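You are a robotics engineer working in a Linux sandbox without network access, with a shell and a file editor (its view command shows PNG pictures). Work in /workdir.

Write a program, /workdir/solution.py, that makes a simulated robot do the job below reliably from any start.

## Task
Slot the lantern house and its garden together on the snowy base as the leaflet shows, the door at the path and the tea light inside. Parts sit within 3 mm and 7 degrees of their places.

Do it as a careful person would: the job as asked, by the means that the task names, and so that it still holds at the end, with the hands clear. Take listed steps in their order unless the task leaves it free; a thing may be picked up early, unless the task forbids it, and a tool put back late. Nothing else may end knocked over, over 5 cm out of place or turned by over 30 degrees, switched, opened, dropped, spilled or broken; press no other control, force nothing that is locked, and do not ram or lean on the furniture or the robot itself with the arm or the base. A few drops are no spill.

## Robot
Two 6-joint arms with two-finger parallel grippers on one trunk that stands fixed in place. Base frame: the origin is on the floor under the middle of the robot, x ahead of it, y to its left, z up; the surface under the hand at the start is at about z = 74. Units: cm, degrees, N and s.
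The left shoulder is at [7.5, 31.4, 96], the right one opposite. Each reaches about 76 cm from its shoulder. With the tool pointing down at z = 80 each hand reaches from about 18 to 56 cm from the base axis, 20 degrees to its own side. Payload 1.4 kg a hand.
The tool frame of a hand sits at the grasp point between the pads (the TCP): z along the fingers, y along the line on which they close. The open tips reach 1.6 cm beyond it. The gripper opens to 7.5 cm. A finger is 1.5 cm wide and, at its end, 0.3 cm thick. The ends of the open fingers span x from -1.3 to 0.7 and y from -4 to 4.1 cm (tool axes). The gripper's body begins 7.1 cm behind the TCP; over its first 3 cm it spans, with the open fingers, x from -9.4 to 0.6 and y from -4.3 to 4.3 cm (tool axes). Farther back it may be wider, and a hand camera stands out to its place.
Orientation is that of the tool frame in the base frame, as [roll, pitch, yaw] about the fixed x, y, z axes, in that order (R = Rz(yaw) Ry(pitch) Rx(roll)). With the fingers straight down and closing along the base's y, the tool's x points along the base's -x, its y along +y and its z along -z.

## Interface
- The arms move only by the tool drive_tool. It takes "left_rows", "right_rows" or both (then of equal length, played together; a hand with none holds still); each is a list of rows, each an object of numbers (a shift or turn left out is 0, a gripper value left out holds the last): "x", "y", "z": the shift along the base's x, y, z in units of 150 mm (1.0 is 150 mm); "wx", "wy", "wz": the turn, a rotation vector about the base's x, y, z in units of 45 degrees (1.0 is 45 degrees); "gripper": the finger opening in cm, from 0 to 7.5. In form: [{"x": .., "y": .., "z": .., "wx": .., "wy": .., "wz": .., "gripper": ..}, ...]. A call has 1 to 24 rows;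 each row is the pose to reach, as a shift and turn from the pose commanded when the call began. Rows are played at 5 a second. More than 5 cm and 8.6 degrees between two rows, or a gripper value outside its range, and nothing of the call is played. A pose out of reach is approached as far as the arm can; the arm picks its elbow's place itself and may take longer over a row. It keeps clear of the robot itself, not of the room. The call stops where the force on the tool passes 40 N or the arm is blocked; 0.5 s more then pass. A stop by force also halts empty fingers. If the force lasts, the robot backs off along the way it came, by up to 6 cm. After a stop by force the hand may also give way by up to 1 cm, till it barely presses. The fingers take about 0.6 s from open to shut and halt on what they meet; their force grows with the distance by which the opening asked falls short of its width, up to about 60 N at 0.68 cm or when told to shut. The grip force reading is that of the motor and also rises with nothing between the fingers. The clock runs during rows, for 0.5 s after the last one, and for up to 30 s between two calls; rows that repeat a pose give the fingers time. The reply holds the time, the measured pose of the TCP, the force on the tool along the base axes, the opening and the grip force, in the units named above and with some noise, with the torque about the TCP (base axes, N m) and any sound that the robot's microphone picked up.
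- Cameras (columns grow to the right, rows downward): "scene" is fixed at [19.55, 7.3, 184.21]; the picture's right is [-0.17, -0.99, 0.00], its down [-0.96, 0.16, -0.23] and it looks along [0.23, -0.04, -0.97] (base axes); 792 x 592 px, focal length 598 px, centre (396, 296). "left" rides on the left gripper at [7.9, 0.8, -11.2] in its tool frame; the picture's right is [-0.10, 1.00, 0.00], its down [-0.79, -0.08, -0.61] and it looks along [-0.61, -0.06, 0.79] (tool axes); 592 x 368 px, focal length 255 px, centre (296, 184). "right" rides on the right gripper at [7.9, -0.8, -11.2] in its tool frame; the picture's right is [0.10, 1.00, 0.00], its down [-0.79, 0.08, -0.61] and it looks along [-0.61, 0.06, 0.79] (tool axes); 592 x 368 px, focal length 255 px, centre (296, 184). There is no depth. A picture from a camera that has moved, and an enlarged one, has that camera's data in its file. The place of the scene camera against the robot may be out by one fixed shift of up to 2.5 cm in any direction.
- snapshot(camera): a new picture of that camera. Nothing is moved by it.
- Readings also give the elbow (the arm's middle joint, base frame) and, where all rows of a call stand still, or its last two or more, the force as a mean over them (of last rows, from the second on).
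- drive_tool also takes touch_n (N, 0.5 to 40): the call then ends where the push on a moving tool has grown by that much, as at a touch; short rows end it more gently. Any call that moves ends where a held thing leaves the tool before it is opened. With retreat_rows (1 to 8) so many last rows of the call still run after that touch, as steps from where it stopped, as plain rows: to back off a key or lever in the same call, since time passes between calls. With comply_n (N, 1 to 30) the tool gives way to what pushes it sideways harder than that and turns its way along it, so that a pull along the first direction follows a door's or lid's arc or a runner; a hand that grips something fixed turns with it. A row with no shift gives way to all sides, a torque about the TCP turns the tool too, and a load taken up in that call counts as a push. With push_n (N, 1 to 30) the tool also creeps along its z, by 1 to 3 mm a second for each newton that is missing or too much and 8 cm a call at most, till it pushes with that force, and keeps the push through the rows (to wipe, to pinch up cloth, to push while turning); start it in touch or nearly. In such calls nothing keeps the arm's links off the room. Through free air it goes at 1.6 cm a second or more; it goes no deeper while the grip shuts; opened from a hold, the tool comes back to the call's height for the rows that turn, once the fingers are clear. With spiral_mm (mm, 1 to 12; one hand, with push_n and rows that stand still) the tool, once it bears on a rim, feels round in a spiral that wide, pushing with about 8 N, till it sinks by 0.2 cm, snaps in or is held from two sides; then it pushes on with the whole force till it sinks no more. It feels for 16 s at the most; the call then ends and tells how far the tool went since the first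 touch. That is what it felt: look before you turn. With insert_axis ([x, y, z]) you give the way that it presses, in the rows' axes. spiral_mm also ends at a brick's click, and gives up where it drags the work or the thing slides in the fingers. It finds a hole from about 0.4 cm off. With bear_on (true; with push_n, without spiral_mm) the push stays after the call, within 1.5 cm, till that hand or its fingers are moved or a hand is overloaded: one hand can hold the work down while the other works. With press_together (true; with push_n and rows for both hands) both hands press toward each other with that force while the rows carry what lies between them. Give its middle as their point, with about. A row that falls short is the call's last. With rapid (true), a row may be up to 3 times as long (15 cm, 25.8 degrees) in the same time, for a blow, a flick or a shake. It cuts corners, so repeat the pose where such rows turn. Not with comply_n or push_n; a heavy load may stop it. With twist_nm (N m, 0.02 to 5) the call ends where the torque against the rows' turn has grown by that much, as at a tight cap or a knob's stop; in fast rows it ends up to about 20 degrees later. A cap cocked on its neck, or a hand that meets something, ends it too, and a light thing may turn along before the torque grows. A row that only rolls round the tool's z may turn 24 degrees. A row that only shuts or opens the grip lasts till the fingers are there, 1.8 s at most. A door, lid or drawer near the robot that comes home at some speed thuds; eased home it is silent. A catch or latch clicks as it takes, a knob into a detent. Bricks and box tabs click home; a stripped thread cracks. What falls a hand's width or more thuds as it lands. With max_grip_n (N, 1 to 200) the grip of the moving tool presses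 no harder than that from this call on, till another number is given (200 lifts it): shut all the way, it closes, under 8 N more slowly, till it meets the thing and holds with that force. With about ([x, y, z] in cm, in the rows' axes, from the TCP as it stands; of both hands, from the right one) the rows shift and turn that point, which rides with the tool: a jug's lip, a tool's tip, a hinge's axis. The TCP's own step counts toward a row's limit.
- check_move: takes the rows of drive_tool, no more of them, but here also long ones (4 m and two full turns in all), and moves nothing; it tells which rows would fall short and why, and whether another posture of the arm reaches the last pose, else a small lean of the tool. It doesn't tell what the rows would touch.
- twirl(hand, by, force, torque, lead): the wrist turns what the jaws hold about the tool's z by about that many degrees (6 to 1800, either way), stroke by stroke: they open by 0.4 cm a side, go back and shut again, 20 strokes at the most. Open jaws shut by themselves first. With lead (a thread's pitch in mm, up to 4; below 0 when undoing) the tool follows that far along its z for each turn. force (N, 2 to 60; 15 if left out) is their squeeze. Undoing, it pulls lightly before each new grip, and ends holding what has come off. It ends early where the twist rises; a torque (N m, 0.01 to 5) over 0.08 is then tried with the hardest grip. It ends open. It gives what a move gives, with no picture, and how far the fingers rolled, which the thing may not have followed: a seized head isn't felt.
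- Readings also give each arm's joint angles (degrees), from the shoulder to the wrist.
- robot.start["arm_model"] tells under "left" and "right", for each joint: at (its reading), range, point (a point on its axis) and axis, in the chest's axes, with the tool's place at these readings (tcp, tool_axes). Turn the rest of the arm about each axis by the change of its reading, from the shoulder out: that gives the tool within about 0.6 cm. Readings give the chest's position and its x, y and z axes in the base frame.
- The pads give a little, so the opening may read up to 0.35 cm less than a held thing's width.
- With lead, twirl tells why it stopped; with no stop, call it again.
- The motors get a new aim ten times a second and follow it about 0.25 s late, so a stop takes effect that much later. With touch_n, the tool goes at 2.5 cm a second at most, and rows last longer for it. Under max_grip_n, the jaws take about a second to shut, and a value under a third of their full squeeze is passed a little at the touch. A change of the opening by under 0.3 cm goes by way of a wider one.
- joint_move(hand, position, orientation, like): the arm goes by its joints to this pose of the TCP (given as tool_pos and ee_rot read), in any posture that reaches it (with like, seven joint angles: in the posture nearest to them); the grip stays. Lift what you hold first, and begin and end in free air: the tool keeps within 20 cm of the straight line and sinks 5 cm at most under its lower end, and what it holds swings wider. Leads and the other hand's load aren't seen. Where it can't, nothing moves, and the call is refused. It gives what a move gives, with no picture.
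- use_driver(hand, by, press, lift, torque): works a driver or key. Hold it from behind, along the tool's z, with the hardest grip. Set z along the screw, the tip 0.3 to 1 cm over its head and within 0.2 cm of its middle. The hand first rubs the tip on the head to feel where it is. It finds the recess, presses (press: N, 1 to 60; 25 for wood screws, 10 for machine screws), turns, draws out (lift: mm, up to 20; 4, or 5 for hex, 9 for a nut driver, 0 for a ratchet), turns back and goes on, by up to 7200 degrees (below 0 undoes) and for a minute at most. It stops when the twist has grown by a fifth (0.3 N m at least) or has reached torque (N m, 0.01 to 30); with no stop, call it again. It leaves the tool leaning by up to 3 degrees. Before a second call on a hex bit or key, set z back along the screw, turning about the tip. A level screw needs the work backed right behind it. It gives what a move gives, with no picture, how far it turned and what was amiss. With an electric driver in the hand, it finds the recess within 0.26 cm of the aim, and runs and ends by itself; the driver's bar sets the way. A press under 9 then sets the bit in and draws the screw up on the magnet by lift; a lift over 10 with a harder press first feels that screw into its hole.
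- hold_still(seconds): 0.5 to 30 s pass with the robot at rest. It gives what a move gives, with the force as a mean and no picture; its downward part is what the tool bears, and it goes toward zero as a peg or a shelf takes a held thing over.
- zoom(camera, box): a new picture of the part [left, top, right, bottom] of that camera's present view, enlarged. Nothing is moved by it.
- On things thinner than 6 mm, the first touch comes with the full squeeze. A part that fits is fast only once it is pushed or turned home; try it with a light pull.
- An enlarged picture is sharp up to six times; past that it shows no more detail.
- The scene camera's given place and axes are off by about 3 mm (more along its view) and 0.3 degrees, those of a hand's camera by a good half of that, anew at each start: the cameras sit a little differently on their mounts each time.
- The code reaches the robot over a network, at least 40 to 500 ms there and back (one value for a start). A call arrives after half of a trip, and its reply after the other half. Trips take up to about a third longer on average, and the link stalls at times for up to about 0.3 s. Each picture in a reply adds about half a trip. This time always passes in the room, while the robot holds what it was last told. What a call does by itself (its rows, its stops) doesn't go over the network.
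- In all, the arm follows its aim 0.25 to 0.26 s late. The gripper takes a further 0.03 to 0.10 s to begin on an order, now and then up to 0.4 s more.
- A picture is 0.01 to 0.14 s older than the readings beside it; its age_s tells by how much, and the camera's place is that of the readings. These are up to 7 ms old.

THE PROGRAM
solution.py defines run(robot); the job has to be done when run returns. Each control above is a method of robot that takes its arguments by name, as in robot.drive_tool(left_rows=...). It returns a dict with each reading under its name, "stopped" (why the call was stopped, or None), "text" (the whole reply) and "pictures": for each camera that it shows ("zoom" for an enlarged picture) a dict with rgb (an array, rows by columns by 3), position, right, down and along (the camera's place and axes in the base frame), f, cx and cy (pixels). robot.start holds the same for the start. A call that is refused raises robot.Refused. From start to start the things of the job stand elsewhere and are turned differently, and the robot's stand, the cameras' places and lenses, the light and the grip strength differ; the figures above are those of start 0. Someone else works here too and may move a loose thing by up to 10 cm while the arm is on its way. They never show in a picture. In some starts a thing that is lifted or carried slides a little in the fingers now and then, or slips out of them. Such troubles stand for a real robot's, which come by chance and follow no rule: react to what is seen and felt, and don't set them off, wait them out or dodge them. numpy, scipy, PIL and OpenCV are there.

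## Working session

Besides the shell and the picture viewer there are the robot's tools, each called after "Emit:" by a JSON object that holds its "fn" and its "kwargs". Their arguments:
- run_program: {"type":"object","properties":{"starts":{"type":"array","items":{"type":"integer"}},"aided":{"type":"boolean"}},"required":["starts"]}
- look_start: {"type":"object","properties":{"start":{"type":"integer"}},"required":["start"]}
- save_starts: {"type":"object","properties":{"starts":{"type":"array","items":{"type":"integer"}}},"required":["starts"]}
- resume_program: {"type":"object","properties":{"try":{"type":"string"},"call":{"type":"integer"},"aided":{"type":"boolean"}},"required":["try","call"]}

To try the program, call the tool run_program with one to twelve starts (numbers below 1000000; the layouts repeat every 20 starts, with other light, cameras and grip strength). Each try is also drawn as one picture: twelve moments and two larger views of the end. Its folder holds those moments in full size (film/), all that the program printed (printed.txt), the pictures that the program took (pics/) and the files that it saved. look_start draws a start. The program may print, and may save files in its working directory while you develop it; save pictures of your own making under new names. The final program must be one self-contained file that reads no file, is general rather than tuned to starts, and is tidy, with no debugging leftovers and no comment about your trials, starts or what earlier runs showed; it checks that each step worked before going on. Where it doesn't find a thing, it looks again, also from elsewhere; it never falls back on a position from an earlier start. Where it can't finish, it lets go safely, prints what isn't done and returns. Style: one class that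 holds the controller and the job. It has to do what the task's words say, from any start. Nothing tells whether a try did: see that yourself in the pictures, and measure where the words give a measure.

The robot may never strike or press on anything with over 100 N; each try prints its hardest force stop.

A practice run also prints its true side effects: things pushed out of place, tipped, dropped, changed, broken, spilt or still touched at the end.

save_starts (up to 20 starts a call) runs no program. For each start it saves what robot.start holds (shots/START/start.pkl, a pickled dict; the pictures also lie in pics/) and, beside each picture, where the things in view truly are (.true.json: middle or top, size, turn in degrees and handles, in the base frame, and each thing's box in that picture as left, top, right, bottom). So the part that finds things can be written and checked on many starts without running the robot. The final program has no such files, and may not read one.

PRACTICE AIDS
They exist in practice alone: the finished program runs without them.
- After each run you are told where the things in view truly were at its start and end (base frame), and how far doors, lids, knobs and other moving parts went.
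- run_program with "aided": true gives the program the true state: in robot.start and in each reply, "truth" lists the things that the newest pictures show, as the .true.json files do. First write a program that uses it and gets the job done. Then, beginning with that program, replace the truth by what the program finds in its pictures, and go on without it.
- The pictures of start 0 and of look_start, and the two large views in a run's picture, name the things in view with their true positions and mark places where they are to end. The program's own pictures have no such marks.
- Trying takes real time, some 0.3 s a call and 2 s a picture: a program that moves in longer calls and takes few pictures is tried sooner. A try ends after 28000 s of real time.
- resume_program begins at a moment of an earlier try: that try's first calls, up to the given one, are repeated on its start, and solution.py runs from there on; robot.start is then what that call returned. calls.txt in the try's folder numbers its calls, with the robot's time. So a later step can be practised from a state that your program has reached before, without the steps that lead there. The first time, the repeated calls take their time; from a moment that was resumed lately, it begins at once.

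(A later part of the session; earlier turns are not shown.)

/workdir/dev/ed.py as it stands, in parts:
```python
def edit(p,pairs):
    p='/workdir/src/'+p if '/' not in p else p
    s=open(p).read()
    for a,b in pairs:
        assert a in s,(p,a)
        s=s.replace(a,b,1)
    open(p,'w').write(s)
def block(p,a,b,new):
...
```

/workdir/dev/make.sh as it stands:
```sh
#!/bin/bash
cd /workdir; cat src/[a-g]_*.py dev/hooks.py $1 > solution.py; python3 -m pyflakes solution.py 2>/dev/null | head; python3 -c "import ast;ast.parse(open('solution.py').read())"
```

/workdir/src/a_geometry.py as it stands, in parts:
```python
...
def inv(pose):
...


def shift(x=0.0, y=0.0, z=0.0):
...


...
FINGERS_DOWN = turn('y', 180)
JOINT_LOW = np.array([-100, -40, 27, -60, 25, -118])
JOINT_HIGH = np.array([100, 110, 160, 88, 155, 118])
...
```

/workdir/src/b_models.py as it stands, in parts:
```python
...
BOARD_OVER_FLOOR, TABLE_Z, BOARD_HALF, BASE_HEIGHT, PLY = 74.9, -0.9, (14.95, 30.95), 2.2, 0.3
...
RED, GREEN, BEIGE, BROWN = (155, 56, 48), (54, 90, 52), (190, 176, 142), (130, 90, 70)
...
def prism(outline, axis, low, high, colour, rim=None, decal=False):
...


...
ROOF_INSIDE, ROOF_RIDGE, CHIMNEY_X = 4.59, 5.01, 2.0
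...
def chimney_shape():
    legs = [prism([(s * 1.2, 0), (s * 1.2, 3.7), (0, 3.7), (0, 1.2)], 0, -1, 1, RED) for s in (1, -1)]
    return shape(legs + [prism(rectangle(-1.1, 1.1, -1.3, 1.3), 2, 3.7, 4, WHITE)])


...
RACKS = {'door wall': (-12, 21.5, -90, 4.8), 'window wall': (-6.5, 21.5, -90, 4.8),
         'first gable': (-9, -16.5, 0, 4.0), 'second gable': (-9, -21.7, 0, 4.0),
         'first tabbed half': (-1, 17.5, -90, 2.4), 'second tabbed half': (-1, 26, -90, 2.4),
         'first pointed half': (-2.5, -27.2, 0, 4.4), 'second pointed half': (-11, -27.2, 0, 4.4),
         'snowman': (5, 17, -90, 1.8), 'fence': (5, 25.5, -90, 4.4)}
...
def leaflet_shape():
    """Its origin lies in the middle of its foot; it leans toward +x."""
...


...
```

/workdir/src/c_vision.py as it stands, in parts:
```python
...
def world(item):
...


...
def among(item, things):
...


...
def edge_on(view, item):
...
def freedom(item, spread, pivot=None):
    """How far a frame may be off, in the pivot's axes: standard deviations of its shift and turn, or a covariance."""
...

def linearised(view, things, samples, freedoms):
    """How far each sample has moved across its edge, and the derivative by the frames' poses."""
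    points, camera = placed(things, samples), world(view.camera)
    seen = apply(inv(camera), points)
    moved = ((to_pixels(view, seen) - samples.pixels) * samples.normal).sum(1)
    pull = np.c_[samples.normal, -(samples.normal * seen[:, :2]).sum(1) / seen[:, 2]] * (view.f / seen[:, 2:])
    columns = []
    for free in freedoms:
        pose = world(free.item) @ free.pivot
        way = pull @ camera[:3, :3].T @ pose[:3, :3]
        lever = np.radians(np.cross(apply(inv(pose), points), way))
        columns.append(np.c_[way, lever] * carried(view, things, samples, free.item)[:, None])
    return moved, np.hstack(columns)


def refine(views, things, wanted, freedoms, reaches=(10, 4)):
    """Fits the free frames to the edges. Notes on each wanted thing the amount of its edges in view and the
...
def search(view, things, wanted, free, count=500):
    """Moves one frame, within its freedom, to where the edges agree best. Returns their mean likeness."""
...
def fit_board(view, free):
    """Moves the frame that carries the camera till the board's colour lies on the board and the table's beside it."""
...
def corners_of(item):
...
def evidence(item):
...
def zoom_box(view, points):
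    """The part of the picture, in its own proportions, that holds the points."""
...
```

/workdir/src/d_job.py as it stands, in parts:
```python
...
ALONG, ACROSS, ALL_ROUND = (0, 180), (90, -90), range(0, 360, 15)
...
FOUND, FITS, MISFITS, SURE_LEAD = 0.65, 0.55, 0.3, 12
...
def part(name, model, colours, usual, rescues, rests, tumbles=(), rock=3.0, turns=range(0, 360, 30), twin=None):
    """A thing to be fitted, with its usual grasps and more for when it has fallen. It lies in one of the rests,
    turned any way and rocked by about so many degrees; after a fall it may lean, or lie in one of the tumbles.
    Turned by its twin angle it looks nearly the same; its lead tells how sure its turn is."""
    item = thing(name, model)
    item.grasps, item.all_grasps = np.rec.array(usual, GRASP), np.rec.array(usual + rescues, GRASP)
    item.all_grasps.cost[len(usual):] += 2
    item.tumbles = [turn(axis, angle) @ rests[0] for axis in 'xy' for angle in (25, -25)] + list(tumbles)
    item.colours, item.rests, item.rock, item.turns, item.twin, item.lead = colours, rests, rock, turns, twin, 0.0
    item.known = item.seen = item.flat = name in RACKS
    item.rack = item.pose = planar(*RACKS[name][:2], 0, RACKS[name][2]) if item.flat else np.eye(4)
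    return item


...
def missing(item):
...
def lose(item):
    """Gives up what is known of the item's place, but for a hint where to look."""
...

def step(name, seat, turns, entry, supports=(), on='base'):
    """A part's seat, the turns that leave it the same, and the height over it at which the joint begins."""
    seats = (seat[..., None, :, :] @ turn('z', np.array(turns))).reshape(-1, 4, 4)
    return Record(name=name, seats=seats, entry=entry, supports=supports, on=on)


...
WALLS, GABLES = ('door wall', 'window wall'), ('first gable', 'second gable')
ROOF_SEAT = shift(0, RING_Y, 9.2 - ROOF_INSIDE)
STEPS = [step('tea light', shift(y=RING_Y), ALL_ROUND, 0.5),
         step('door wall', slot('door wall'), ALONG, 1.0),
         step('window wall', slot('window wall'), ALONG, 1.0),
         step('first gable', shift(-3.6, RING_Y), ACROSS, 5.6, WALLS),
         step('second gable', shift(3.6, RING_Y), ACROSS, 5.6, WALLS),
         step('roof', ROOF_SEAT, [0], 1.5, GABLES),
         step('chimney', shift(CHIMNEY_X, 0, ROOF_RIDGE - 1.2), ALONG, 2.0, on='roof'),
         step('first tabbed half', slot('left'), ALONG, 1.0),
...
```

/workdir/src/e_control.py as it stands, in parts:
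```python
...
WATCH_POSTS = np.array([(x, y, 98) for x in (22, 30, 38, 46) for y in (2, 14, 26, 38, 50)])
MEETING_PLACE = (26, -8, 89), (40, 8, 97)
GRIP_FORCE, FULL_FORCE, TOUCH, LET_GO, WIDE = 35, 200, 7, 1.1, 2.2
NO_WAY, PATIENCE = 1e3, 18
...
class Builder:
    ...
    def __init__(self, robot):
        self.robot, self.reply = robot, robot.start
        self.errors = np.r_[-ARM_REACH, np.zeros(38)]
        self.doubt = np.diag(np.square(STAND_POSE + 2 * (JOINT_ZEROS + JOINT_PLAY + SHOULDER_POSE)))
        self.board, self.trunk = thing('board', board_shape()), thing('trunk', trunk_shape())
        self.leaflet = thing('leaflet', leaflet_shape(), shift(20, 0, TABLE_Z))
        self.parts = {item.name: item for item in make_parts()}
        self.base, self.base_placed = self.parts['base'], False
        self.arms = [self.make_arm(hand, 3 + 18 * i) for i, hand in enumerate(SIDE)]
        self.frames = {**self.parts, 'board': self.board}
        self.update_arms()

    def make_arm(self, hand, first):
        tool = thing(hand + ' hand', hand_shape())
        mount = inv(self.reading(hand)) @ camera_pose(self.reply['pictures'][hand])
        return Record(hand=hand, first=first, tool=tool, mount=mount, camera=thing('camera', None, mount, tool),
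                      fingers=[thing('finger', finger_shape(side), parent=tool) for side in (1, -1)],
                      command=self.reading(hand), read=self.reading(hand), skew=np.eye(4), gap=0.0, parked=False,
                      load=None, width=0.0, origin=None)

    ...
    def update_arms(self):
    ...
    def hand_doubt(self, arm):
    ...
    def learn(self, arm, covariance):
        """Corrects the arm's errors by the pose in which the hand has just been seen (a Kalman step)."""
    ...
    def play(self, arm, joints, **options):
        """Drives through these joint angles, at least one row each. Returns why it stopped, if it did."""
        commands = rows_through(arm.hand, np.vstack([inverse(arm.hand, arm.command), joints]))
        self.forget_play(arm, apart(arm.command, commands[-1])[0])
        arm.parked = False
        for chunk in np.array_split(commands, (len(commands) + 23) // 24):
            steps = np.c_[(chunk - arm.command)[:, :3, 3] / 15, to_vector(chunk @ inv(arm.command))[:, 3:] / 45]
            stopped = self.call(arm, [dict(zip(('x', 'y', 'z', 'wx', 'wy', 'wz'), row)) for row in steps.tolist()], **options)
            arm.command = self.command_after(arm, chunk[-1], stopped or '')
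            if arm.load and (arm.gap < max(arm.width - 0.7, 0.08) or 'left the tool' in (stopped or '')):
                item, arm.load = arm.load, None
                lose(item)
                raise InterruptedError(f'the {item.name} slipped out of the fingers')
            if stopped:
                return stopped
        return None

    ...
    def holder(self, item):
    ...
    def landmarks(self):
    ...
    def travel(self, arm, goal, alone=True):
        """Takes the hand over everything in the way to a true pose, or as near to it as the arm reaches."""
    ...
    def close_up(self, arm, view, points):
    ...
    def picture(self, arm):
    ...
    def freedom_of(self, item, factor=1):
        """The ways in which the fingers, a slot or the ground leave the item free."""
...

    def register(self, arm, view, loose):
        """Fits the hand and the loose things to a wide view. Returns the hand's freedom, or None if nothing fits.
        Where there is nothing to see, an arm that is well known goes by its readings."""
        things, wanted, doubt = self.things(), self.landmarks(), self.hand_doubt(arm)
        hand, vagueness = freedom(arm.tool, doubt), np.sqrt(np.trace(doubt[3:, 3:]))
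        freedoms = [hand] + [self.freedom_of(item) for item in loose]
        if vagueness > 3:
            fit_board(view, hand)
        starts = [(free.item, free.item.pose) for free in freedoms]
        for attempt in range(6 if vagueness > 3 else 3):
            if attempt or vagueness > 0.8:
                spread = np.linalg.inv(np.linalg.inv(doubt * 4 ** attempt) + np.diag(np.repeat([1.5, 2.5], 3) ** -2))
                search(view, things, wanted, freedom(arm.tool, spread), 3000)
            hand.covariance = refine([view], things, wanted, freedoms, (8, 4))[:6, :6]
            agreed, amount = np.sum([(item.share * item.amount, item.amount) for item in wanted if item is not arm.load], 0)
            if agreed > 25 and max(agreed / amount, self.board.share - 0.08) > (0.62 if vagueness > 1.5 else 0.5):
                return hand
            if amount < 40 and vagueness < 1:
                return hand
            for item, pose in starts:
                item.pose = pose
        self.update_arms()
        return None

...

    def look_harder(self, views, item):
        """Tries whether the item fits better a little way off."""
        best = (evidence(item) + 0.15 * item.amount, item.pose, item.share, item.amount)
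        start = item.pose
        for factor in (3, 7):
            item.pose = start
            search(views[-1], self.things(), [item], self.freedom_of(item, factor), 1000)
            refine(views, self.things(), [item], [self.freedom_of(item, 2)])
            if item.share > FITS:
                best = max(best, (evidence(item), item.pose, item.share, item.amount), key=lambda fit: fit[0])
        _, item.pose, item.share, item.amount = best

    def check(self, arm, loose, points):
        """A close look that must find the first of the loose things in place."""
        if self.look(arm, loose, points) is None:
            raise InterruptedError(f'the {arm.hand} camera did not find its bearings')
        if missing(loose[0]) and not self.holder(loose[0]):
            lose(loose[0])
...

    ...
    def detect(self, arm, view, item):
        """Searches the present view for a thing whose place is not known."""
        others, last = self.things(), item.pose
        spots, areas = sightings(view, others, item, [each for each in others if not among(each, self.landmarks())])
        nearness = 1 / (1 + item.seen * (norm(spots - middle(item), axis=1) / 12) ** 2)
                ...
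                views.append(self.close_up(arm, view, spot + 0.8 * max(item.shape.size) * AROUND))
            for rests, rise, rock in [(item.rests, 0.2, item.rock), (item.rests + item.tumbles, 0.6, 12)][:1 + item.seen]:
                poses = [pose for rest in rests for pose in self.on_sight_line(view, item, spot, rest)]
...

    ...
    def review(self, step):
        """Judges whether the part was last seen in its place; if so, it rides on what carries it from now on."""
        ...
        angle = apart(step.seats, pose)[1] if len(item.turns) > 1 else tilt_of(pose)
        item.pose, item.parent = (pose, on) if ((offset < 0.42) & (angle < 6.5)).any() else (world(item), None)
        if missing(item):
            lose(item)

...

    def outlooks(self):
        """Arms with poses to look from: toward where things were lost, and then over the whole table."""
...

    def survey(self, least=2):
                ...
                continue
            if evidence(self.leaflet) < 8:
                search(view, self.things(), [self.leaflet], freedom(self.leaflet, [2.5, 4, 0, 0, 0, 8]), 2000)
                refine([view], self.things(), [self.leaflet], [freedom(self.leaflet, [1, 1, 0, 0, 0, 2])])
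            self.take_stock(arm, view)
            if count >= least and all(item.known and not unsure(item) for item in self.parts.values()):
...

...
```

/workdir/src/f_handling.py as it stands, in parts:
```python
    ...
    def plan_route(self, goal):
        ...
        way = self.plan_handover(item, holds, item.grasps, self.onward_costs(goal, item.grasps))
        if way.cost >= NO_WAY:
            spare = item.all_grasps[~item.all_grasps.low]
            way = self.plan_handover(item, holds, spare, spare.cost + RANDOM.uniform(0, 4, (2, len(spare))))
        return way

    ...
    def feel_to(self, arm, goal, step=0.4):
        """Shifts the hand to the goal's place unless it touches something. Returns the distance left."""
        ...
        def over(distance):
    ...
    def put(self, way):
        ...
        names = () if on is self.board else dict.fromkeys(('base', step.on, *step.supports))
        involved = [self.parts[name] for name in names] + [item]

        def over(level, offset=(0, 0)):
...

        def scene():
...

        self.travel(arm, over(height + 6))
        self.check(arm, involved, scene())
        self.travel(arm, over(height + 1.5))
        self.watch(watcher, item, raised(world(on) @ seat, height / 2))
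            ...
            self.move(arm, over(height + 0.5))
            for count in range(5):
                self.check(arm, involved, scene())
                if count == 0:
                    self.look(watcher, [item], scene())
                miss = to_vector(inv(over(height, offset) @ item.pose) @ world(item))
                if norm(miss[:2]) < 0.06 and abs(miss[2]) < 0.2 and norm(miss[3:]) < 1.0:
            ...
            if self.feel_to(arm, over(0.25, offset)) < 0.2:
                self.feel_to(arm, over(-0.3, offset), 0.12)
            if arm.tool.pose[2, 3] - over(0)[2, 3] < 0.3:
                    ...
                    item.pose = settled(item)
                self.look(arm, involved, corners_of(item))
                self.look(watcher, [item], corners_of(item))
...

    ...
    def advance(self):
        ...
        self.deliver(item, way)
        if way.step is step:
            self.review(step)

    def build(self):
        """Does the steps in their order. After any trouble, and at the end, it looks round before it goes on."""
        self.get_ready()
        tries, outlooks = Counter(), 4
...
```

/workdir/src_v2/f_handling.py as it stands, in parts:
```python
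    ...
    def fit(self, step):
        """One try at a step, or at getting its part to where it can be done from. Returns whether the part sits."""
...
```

View /tmp/m.png

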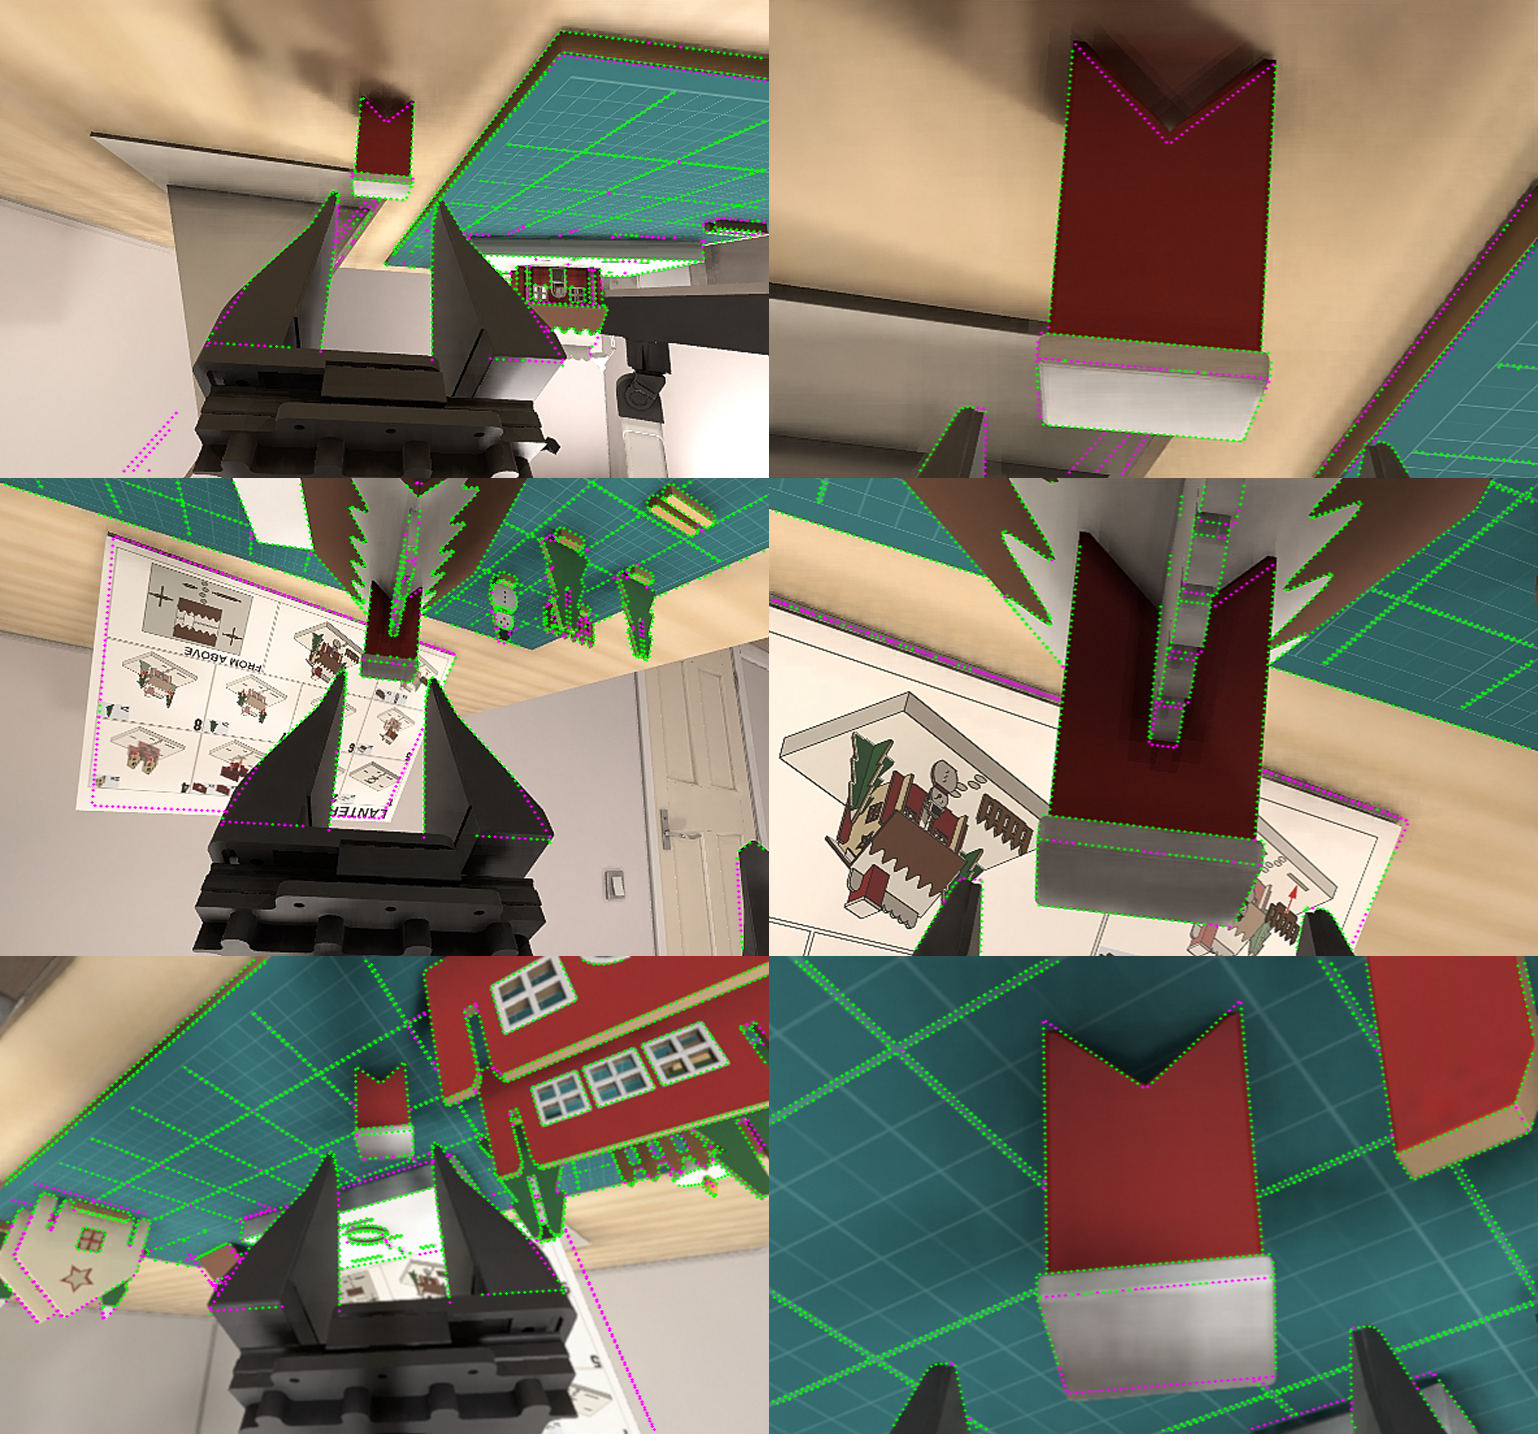

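```bash
cd /workdir; export OMP_NUM_THREADS=1; rm -rf src_v3; cp -r src src_v3; cat dev/ed.py; cat > /tmp/e1.py <<'E'
import sys; sys.path.insert(0,'/workdir')
from dev.ed import *
edit('src/a_geometry.py',[("JOINT_LOW = np.array([-100, -40, 27,","JOINT_LOW = np.array([-100, -40, 37,")])
edit('src/b_models.py',[("legs = [prism([(s * 1.2, 0), (s * 1.2, 3.7), (0, 3.7), (0, 1.2)], 0, -1, 1, RED) for s in (1, -1)]",
 "legs = [prism([(s * 1.05, 0), (s * 1.2, 0), (s * 1.2, 3.7), (0, 3.7), (0, 1.05)], 0, -1, 1, RED) for s in (1, -1)]")])
edit('src/d_job.py',[
("""def step(name, seat, turns, entry, supports=(), on='base'):
    \"\"\"A part's seat, the turns that leave it the same, and the height over it at which the joint begins.\"\"\"
""","""def step(name, seat, turns, entry, supports=(), on='base', press=0.3, tolerance=0.42):
    \"\"\"A part's seat, the turns that leave it the same, and the height over it at which the joint begins.
    The hand aims that much past the seat to press it home; it is in place if seen within the tolerance.\"\"\"
"""),
("return Record(name=name, seats=seats, entry=entry, supports=supports, on=on)","return Record(name=name, seats=seats, entry=entry, supports=supports, on=on, press=press, tolerance=tolerance)"),
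("step('roof', ROOF_SEAT, [0], 1.5, GABLES),","step('roof', ROOF_SEAT, [0], 1.5, GABLES, press=-0.1, tolerance=0.16),"),
("step('chimney', shift(CHIMNEY_X, 0, ROOF_RIDGE - 1.2), ALONG, 2.0, on='roof'),","step('chimney', shift(CHIMNEY_X, 0, ROOF_RIDGE - 1.03), ALONG, 1.85, on='roof', press=0.1),"),
("    item.known = item.seen = item.flat = name in RACKS\n","    item.known = item.seen = item.flat = name in RACKS\n    item.placings = 0\n"),
])
edit('src/e_control.py',[
("MEETING_PLACE =","LEAFLET_PLACE = shift(22.5, 0, TABLE_Z)\nMEETING_PLACE ="),
("leaflet_shape(), shift(20, 0, TABLE_Z))","leaflet_shape(), LEAFLET_PLACE)"),
("load=None, width=0.0, origin=None)","load=None, width=0.0, origin=None, close_ups=[])"),
("        arm.parked = False\n        for chunk","        arm.parked, arm.close_ups = False, []\n        for chunk"),
("            if item.share > FITS:\n","            if item.share > (MISFITS if self.holder(item) else FITS):\n"),
("        if missing(loose[0]) and not self.holder(loose[0]):","        if loose and missing(loose[0]) and not self.holder(loose[0]):"),
("[:1 + item.seen]:","[:1 + thorough]:"),
("        others, last = self.things(), item.pose\n","        others, last, thorough = self.things(), item.pose, item.seen or len(item.turns) == 1\n"),
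("""        item.pose, item.parent = (pose, on) if ((offset < 0.42) & (angle < 6.5)).any() else (world(item), None)
""","""        fits = (offset < min(step.tolerance + 0.04 * max(item.placings - 1, 0), 0.42)) & (angle < 6.5)
        item.pose, item.parent = (pose, on) if fits.any() else (world(item), None)
"""),
("""            if evidence(self.leaflet) < 8:
                search(view, self.things(), [self.leaflet], freedom(self.leaflet, [2.5, 4, 0, 0, 0, 8]), 2000)
                refine([view], self.things(), [self.leaflet], [freedom(self.leaflet, [1, 1, 0, 0, 0, 2])])
""","""            if self.leaflet.pose is LEAFLET_PLACE:
                self.find_leaflet(view)
"""),
("    def outlooks(self):","""    def find_leaflet(self, view):
        search(view, self.things(), [self.leaflet], freedom(self.leaflet, [1.5, 4, 0, 0, 0, 7]), 2000)
        refine([view], self.things(), [self.leaflet], [freedom(self.leaflet, [1, 1, 0, 0, 0, 2])])
        if evidence(self.leaflet) < 8 or abs(self.leaflet.pose[0, 3] - LEAFLET_PLACE[0, 3]) > 5:
            self.leaflet.pose = LEAFLET_PLACE

    def outlooks(self):"""),
])
block('src/e_control.py',"    def register(self, arm, view, loose):","    def look_harder(self, views, item):",'''    def agreement(self, arm):
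        """The share of the edges that agreed in the last fit, and their amount."""
        agreed, amount = np.sum([(item.share * item.amount, item.amount)
                                 for item in self.landmarks() if item is not arm.load], 0)
        return max(agreed / amount, self.board.share - 0.08) if agreed > 25 else 0, amount

    def register(self, arm, view, loose):
        """Fits the hand and the loose things to a wide view. Returns the hand's freedom, or None if nothing fits.
        Where there is nothing to see, an arm that is well known goes by its readings."""
        things, wanted, doubt = self.things(), self.landmarks(), self.hand_doubt(arm)
        hand, vagueness = freedom(arm.tool, doubt), np.sqrt(np.trace(doubt[3:, 3:]))
        freedoms = [hand] + [self.freedom_of(item) for item in loose]
        if vagueness > 3:
            fit_board(view, hand)
        start, fits = poses_of(freedoms), []
        for attempt in range(6 if vagueness > 3 else 4):
            if attempt or vagueness > 0.8:
                spread = np.linalg.inv(np.linalg.inv(doubt * 4 ** attempt) + np.diag(np.repeat([1.5, 2.5], 3) ** -2))
                search(view, things, wanted, freedom(arm.tool, spread), 3000)
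            hand.covariance = refine([view], things, wanted, freedoms, (8, 4))[:6, :6]
            share, amount = self.agreement(arm)
            if share > 0.72 or amount < 40 and vagueness < 1 and not attempt:
                return hand
            fits.append((share - 0.04 * min(attempt, 2), poses_of(freedoms)))
            restore(start)
        share, poses = max(fits, key=lambda fit: fit[0])
        if share < (0.6 if vagueness > 1.5 else 0.5):
            self.update_arms()
            return None
        restore(poses)
        hand.covariance = refine([view], things, wanted, freedoms, (4,))[:6, :6]
        return hand

    def look(self, arm, loose, points=None):
        """Takes a picture, and a close-up of the points, and fits the hand's pose and the loose things' to them.
        What the other hand holds is fitted to that hand's last close-up as well.
        Returns the wide view, or None if it shows too little that is known."""
        view, other = self.picture(arm), self.other(arm)
        hand = self.register(arm, view, [item for item in loose if points is None or not item.parent])
        if hand is None:
            return None
        if points is not None:
            things, wanted = self.things(), self.landmarks()
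            arm.close_ups, view.enlarged = [self.close_up(arm, view, points)], np.array(zoom_box(view, points))
            views = [each for each in other.close_ups if among(other.load, loose) and not edge_on(each, other.load)]
            views += [view] + arm.close_ups
            hand.covariance = refine(views, things, wanted, [hand] + [self.freedom_of(item) for item in loose])[:6, :6]
            for item in loose:
                if item.share < 0.65 and item.amount > 20 and not edge_on(view, item):
                    self.look_harder(views, item)
            view.enlarged = None
        self.learn(arm, hand.covariance)
        return view

''')
edit('src/c_vision.py',[("def linearised(view","""def poses_of(freedoms):
    return [(free.item, free.item.pose) for free in freedoms]


def restore(poses):
    for item, pose in poses:
        item.pose = pose


def linearised(view""")])
edit('src/f_handling.py',[
("""        involved = [self.parts[name] for name in names] + [item]
""","""        supports = [self.parts[name] for name in names]
"""),
("""        self.check(arm, involved, scene())
        self.travel(arm, over(height + 1.5))""","""        self.check(arm, supports + [item], scene())
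        self.travel(arm, over(height + 1.5))"""),
("""            for count in range(5):
                self.check(arm, involved, scene())
                if count == 0:
                    self.look(watcher, [item], scene())
""","""            for _ in range(5):
                self.check(arm, supports, scene())
                self.look(watcher, [item], scene())
"""),
("self.feel_to(arm, over(-0.3, offset), 0.12)","self.feel_to(arm, over(-step.press, offset), 0.12)"),
("                self.look(arm, involved, corners_of(item))","                self.look(arm, supports + [item], corners_of(item))"),
("""        if way.cost >= NO_WAY:
            raise InterruptedError(f'no hand can bring""","""        if way.cost >= NO_WAY:
            if not self.holder(item):
                lose(item)
            raise InterruptedError(f'no hand can bring"""),
("""        if way.step is step:
            self.review(step)
""","""        if way.step is step:
            item.placings += 1
            for each in STEPS:
                if each.name in (step.name, step.on):
                    self.review(each)
"""),
])
E
python /tmp/e1.py; cat dev/pa.sh; cat dev/plan_all.py
```

```text
def edit(p,pairs):
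    p='/workdir/src/'+p if '/' not in p else p
    s=open(p).read()
    for a,b in pairs:
        assert a in s,(p,a)
        s=s.replace(a,b,1)
    open(p,'w').write(s)
def block(p,a,b,new):
    p='/workdir/src/'+p if '/' not in p else p
    s=open(p).read(); i=s.index(a); j=s.index(b,i) if b else len(s)
    open(p,'w').write(s[:i]+new+s[j:])
cd /workdir; python3 dev/plan_all.py 0 1 2 3 4 5 6 7 8 9 > /tmp/pa0.txt 2>&1 & python3 dev/plan_all.py 10 11 12 13 14 15 16 17 18 19 > /tmp/pa1.txt 2>&1; wait; cat /tmp/pa0.txt /tmp/pa1.txt
import sys; sys.path.insert(0,'/workdir')
from dev.sim import *
import time
def dry(b,out):
    def deliver(item,w):
        if w.step is None:
            out.append('{H%s%.0f}'%(w.arm.hand[0],w.cost)); t=b.other(w.arm); w.arm.load=None; t.load=item; t.width=w.take.width; item.parent=t.tool; item.pose=inv(w.take.pose); return
        out.append(('[%s %s%.0f]'%(item.name[:5],w.arm.hand[0],w.cost)) if w.step.on=='board' else '%s%.1f'%(w.arm.hand[0],w.cost))
        w.arm.load=None; item.parent=None; item.pose=w.goal; item.share=1
    def carry(w): b.base.pose=w.path[-1]; out.append('base %s (%d %d %d)'%(w.arm.hand[0],*b.base.pose[:2,3].round(),round(yaw_of(b.base.pose))))
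    b.deliver=deliver; b.carry_base=carry
if __name__=='__main__':
  S.LOG=open('/dev/null','w')
  for i in map(int,sys.argv[1:]):
    b=setup(i); t=time.time(); out=[]; dry(b,out)
    for k in range(25):
        if not b.undone(): break
        try: b.advance()
        except InterruptedError as e: out.append('NONE %s'%e); break
    print(i,*out,'%.0fs'%(time.time()-t),flush=True)
```

```bash
cd /workdir && bash dev/make.sh && wc -l src/*.py solution.py && ls runs | tail -15
```

```text
   166 src/a_geometry.py
   258 src/b_models.py
   426 src/c_vision.py
   161 src/d_job.py
   501 src/e_control.py
   461 src/f_handling.py
    11 src/g_run.py
  2153 solution.py
  4137 total
020_start46
021_start46
022_start57
023_start60
023_start61
023_start62
023_start63
023_start64
023_start65
023_start66
023_start67
023_start68
023_start69
023_start70
023_start71
```

```bash
cd /workdir && cat dev/pa.sh dev/make.sh && cat src/d_job.py
```

```text
cd /workdir; python3 dev/plan_all.py 0 1 2 3 4 5 6 7 8 9 > /tmp/pa0.txt 2>&1 & python3 dev/plan_all.py 10 11 12 13 14 15 16 17 18 19 > /tmp/pa1.txt 2>&1; wait; cat /tmp/pa0.txt /tmp/pa1.txt
#!/bin/bash
cd /workdir; cat src/[a-g]_*.py dev/hooks.py $1 > solution.py; python3 -m pyflakes solution.py 2>/dev/null | head; python3 -c "import ast;ast.parse(open('solution.py').read())"

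# -------------------------------------------------------------------------------------- the job

GRASP = np.dtype([('pose', float, (4, 4)), ('width', float), ('opening', float), ('cost', float), ('low', bool)])
TILTS = (-10, 0, 10, 20, 30, 40, 47)
ALONG, ACROSS, ALL_ROUND = (0, 180), (90, -90), range(0, 360, 15)
UPRIGHT, FLAT = np.eye(4), turn('x', 90)
FOUND, FITS, MISFITS, SURE_LEAD = 0.65, 0.55, 0.3, 12


def grasps(spots, headings, tilts, width, slack, frame=UPRIGHT, low=False):
    """Tool poses in a part's axes, for spots of the fingertips in the frame, each with a cost.
    In a low grasp the fingertips go on down to what lies under them."""
    return [(frame @ hand_pose(x, y, z, heading, tilt) @ shift(z=-FINGERTIP), width, min(width + slack, 7.5), cost, low)
            for x, y, z, cost in spots for heading in headings for tilt in tilts]


def low_grasps(frame, headings, tilts, width, slack, cost=0.0):
    """With the fingertips' lowest corners just over the frame's origin."""
    return [grasp for heading in headings for tilt in tilts
            for spot in [(0.38 * np.sign(tilt), 0, 0.16 + 0.6 * abs(np.sin(np.radians(tilt))), cost)]
            for grasp in grasps([spot], [0], [tilt], width, slack, frame @ turn('z', heading), True)]


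def plate_grasps(z, *offsets):
    return grasps([(0, 0, z, 0)] + [(side * x, 0, z, 0.5 * x) for x in offsets for side in (1, -1)], ALONG, TILTS, PLY, 1.4)


def pointed_grasps():
    """The fingers must pass beside the other half, or else hold the tip alone."""
    beside = [grasps([(side * (0.98 + 1.6 * np.tan(np.radians(tilt))), 0, 5.0, 0)], [heading], [tilt], PLY, 1.4)
              for side, heading in zip((1, -1), ALONG) for tilt in (0, 10)]
    tip = [grasps([(0, 0, 7.0 + 0.25 * np.sin(np.radians(tilt)), 1)], ALONG, [tilt], PLY, 1.4) for tilt in TILTS[1:]]
    return sum(beside + tip, [])


def rim_grasps(frame, half_x, half_z, angles=(90, 180, 270)):
    """By the faces of a plate whose middle lies at the frame, from its sides and its foot."""
    return [grasp for angle in angles for depth in [(half_x if angle % 180 else half_z) - 1.8]
            for grasp in grasps([(0, 0, depth, 1)], ALONG, (0, 25), PLY, 1.4, frame @ turn('y', angle))]


def edge_grasps(*spans):
    """By the edges of a plate that lies. A span is its middle (x, z), its angle from upright, its width and a cost."""
    return [grasp for x, z, angle, width, cost in spans for side in ((1, -1) if x else (1,))
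            for frame in [inv(FLAT) @ planar(side * x, -z, -PLY / 2, side * angle)]
            for grasp in low_grasps(frame, ALONG, (-20, 0, 20, 38), width, 1.2, cost)]


def light_grasps(tilts):
    """The fingertips stay above the ring."""
    return [grasp for tilt in tilts for sin in [np.sin(np.radians(tilt))]
            for grasp in grasps([(0, 0, 0.7 + 0.45 * abs(sin), 0)], [0], [tilt], 3.6, 2.2, shift(0.4 * sin))]


def chimney_grasps(tilts, sink=0.0):
    return [grasp for headings, width, cost in ((ALONG, 2.6, 0), (ACROSS, 2.2, 0.5)) for heading in headings for tilt in tilts
            for x in [sink * np.sign(tilt)]
            for grasp in grasps([(x, 0, 2.3, cost), (x, 0, 3.35, cost + 1)], [0], [tilt], width, 1.8, turn('z', heading))]


def turned(rows, yaws):
    return [(turn('z', yaw) @ pose, *rest) for yaw in yaws for pose, *rest in rows]


def part(name, model, colours, usual, rescues, rests, tumbles=(), rock=3.0, turns=range(0, 360, 30), twin=None):
    """A thing to be fitted, with its usual grasps and more for when it has fallen. It lies in one of the rests,
    turned any way and rocked by about so many degrees; after a fall it may lean, or lie in one of the tumbles.
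    Turned by its twin angle it looks nearly the same; its lead tells how sure its turn is."""
    item = thing(name, model)
    item.grasps, item.all_grasps = np.rec.array(usual, GRASP), np.rec.array(usual + rescues, GRASP)
    item.all_grasps.cost[len(usual):] += 2
    item.tumbles = [turn(axis, angle) @ rests[0] for axis in 'xy' for angle in (25, -25)] + list(tumbles)
    item.colours, item.rests, item.rock, item.turns, item.twin, item.lead = colours, rests, rock, turns, twin, 0.0
    item.known = item.seen = item.flat = name in RACKS
    item.placings = 0
    item.rack = item.pose = planar(*RACKS[name][:2], 0, RACKS[name][2]) if item.flat else np.eye(4)
    return item


def in_rack(item):
    return item.flat and not item.parent and tilt_of(item.pose) < 20 and norm((item.pose - item.rack)[:3, 3]) < 2


def unsure(item):
    return item.twin and not item.parent and item.lead < SURE_LEAD


def missing(item):
    return item.share < MISFITS and item.amount > 30


def lose(item):
    """Gives up what is known of the item's place, but for a hint where to look."""
    item.pose, item.parent, item.known, item.lead = world(item), None, False, 0.0


def make_plates():
    wall = [RED], plate_grasps(4.6, 1.5), edge_grasps((0, 3.3, 0, 6.6, 0), (1.6, 3.3, 0, 6.6, 0.3), (4.3, 3.8, 0, 5.6, 1))
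    kinds = {'door wall': (wall_shape(True), *wall), 'window wall': (wall_shape(False), *wall),
             'gable': (gable_shape(), [BEIGE], plate_grasps(7.0),
                       edge_grasps((2.2, 2.9, 22.5, 6.3, 0), (0.95, 5.6, -67.5, 6.8, 0.5))),
             'tabbed half': (tabbed_tree_shape(), [GREEN], plate_grasps(5.7),
                             edge_grasps((0, 1.15, 90, 4.8, 0), (0, 3.4, 90, 3.8, 0.5), (0, 5.6, 90, 2.8, 1))),
             'pointed half': (pointed_tree_shape(), [GREEN], pointed_grasps(),
                              edge_grasps((0, 0.15, 90, 4.8, 0.5), (0, 2.4, 90, 3.8, 0), (0, 4.6, 90, 2.8, 1))),
             'snowman': (snowman_shape(), [WHITE, RED, BLACK, WOOD],
                         plate_grasps(4.3) + grasps([(0, 0, 5.45, 3)], ACROSS, TILTS, 1.2, 1.4),
                         edge_grasps((0, 2.05, 90, 3.0, 0), (0, 3.2, 0, 6.4, 1), (0, 4.15, 90, 2.1, 1))),
             'fence': (fence_shape(), [TAN], plate_grasps(2.2, 1.2) + grasps([(0, 0, 2.2, 3)], ACROSS, TILTS, 6.68, 1.4),
                       edge_grasps((0, 2.2, 90, 6.68, 0), (1.8, 1.95, 0, 3.9, 0.5)))}
    steep = [turn('x', 30), turn('x', 30) @ turn('y', 90), turn('x', 30) @ turn('y', -90)]
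    return [part(name, model, colours, usual, edges + rim_grasps(shift(*model.centre), *model.size[::2] / 2), [FLAT], steep, 6)
            for name in RACKS for key, (model, colours, usual, edges) in kinds.items() if name.endswith(key)]


def make_parts():
    crest = [(-0.3, 0, 5.4, 0), (-1.7, 0, 5.4, 0.5), (-3.2, 0, 5.4, 1.5), (3.7, 0, 5.4, 3)]
    crest = (grasps(crest, ALONG, TILTS, PLY, 1.8) + grasps([(-1.6, 0, 5.6, 3)], ACROSS, TILTS, 5.1, 1.6)
             + grasps([(3.73, 0, 5.6, 4)], ACROSS, TILTS, 1.34, 1.4))
    slopes = turned(rim_grasps(shift(0, 3.65, 1.15) @ turn('x', 45), 4.7, 1.45), ALONG)
    slants = chimney_grasps((-105, -90, -75, -60, -50, -44, 52, 62, 75, 90, 105, 120), 0.5)
    return make_plates() + [
        part('base', base_shape(), [WHITE], low_grasps(shift(y=RING_Y), ALL_ROUND, TILTS[1:], 4.3, 2.0), [], [UPRIGHT], rock=0),
        part('roof', roof_shape(), [BROWN], crest, slopes, [UPRIGHT],
             [turn('y', 90), turn('y', -90), turn('x', 125), turn('x', -125)], 4, twin=180),
        part('chimney', chimney_shape(), [RED], chimney_grasps(TILTS) + slants,
             chimney_grasps((-140, 140, 180)) + chimney_grasps((-40, 40, 47, 52), -0.5),
             [UPRIGHT, turn('x', 88.5), turn('y', 88.5)], [turn('x', 180)], twin=90),
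        part('tea light', light_shape(), [WHITE], turned(light_grasps((-35, -20, *TILTS, 60, 72)), ALL_ROUND),
             turned(light_grasps((-120, -60, 100, 135, 170)), ALL_ROUND), [UPRIGHT],
             [turn('z', yaw) @ turn('x', angle) for yaw in ALL_ROUND[::2] for angle in (90, 133)], 10, [0])]


def step(name, seat, turns, entry, supports=(), on='base', press=0.3, tolerance=0.42):
    """A part's seat, the turns that leave it the same, and the height over it at which the joint begins.
    The hand aims that much past the seat to press it home; it is in place if seen within the tolerance."""
    seats = (seat[..., None, :, :] @ turn('z', np.array(turns))).reshape(-1, 4, 4)
    return Record(name=name, seats=seats, entry=entry, supports=supports, on=on, press=press, tolerance=tolerance)


def slot(name):
    return shift(*SLOTS[name][:2], -1)


WALLS, GABLES = ('door wall', 'window wall'), ('first gable', 'second gable')
ROOF_SEAT = shift(0, RING_Y, 9.2 - ROOF_INSIDE)
STEPS = [step('tea light', shift(y=RING_Y), ALL_ROUND, 0.5),
         step('door wall', slot('door wall'), ALONG, 1.0),
         step('window wall', slot('window wall'), ALONG, 1.0),
         step('first gable', shift(-3.6, RING_Y), ACROSS, 5.6, WALLS),
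         step('second gable', shift(3.6, RING_Y), ACROSS, 5.6, WALLS),
         step('roof', ROOF_SEAT, [0], 1.5, GABLES, press=-0.1, tolerance=0.16),
         step('chimney', shift(CHIMNEY_X, 0, ROOF_RIDGE - 1.03), ALONG, 1.85, on='roof', press=0.1),
         step('first tabbed half', slot('left'), ALONG, 1.0),
         step('second tabbed half', slot('right'), ALONG, 1.0),
         step('first pointed half', raised(slot('left'), 1), ACROSS, 6.8, ['first tabbed half']),
         step('second pointed half', raised(slot('right'), 1), ACROSS, 6.8, ['second tabbed half']),
         step('snowman', slot('snowman'), [0], 1.0),
         step('fence', slot('fence'), ALONG, 1.0)]
STEP_OF = {each.name: each for each in STEPS}
```

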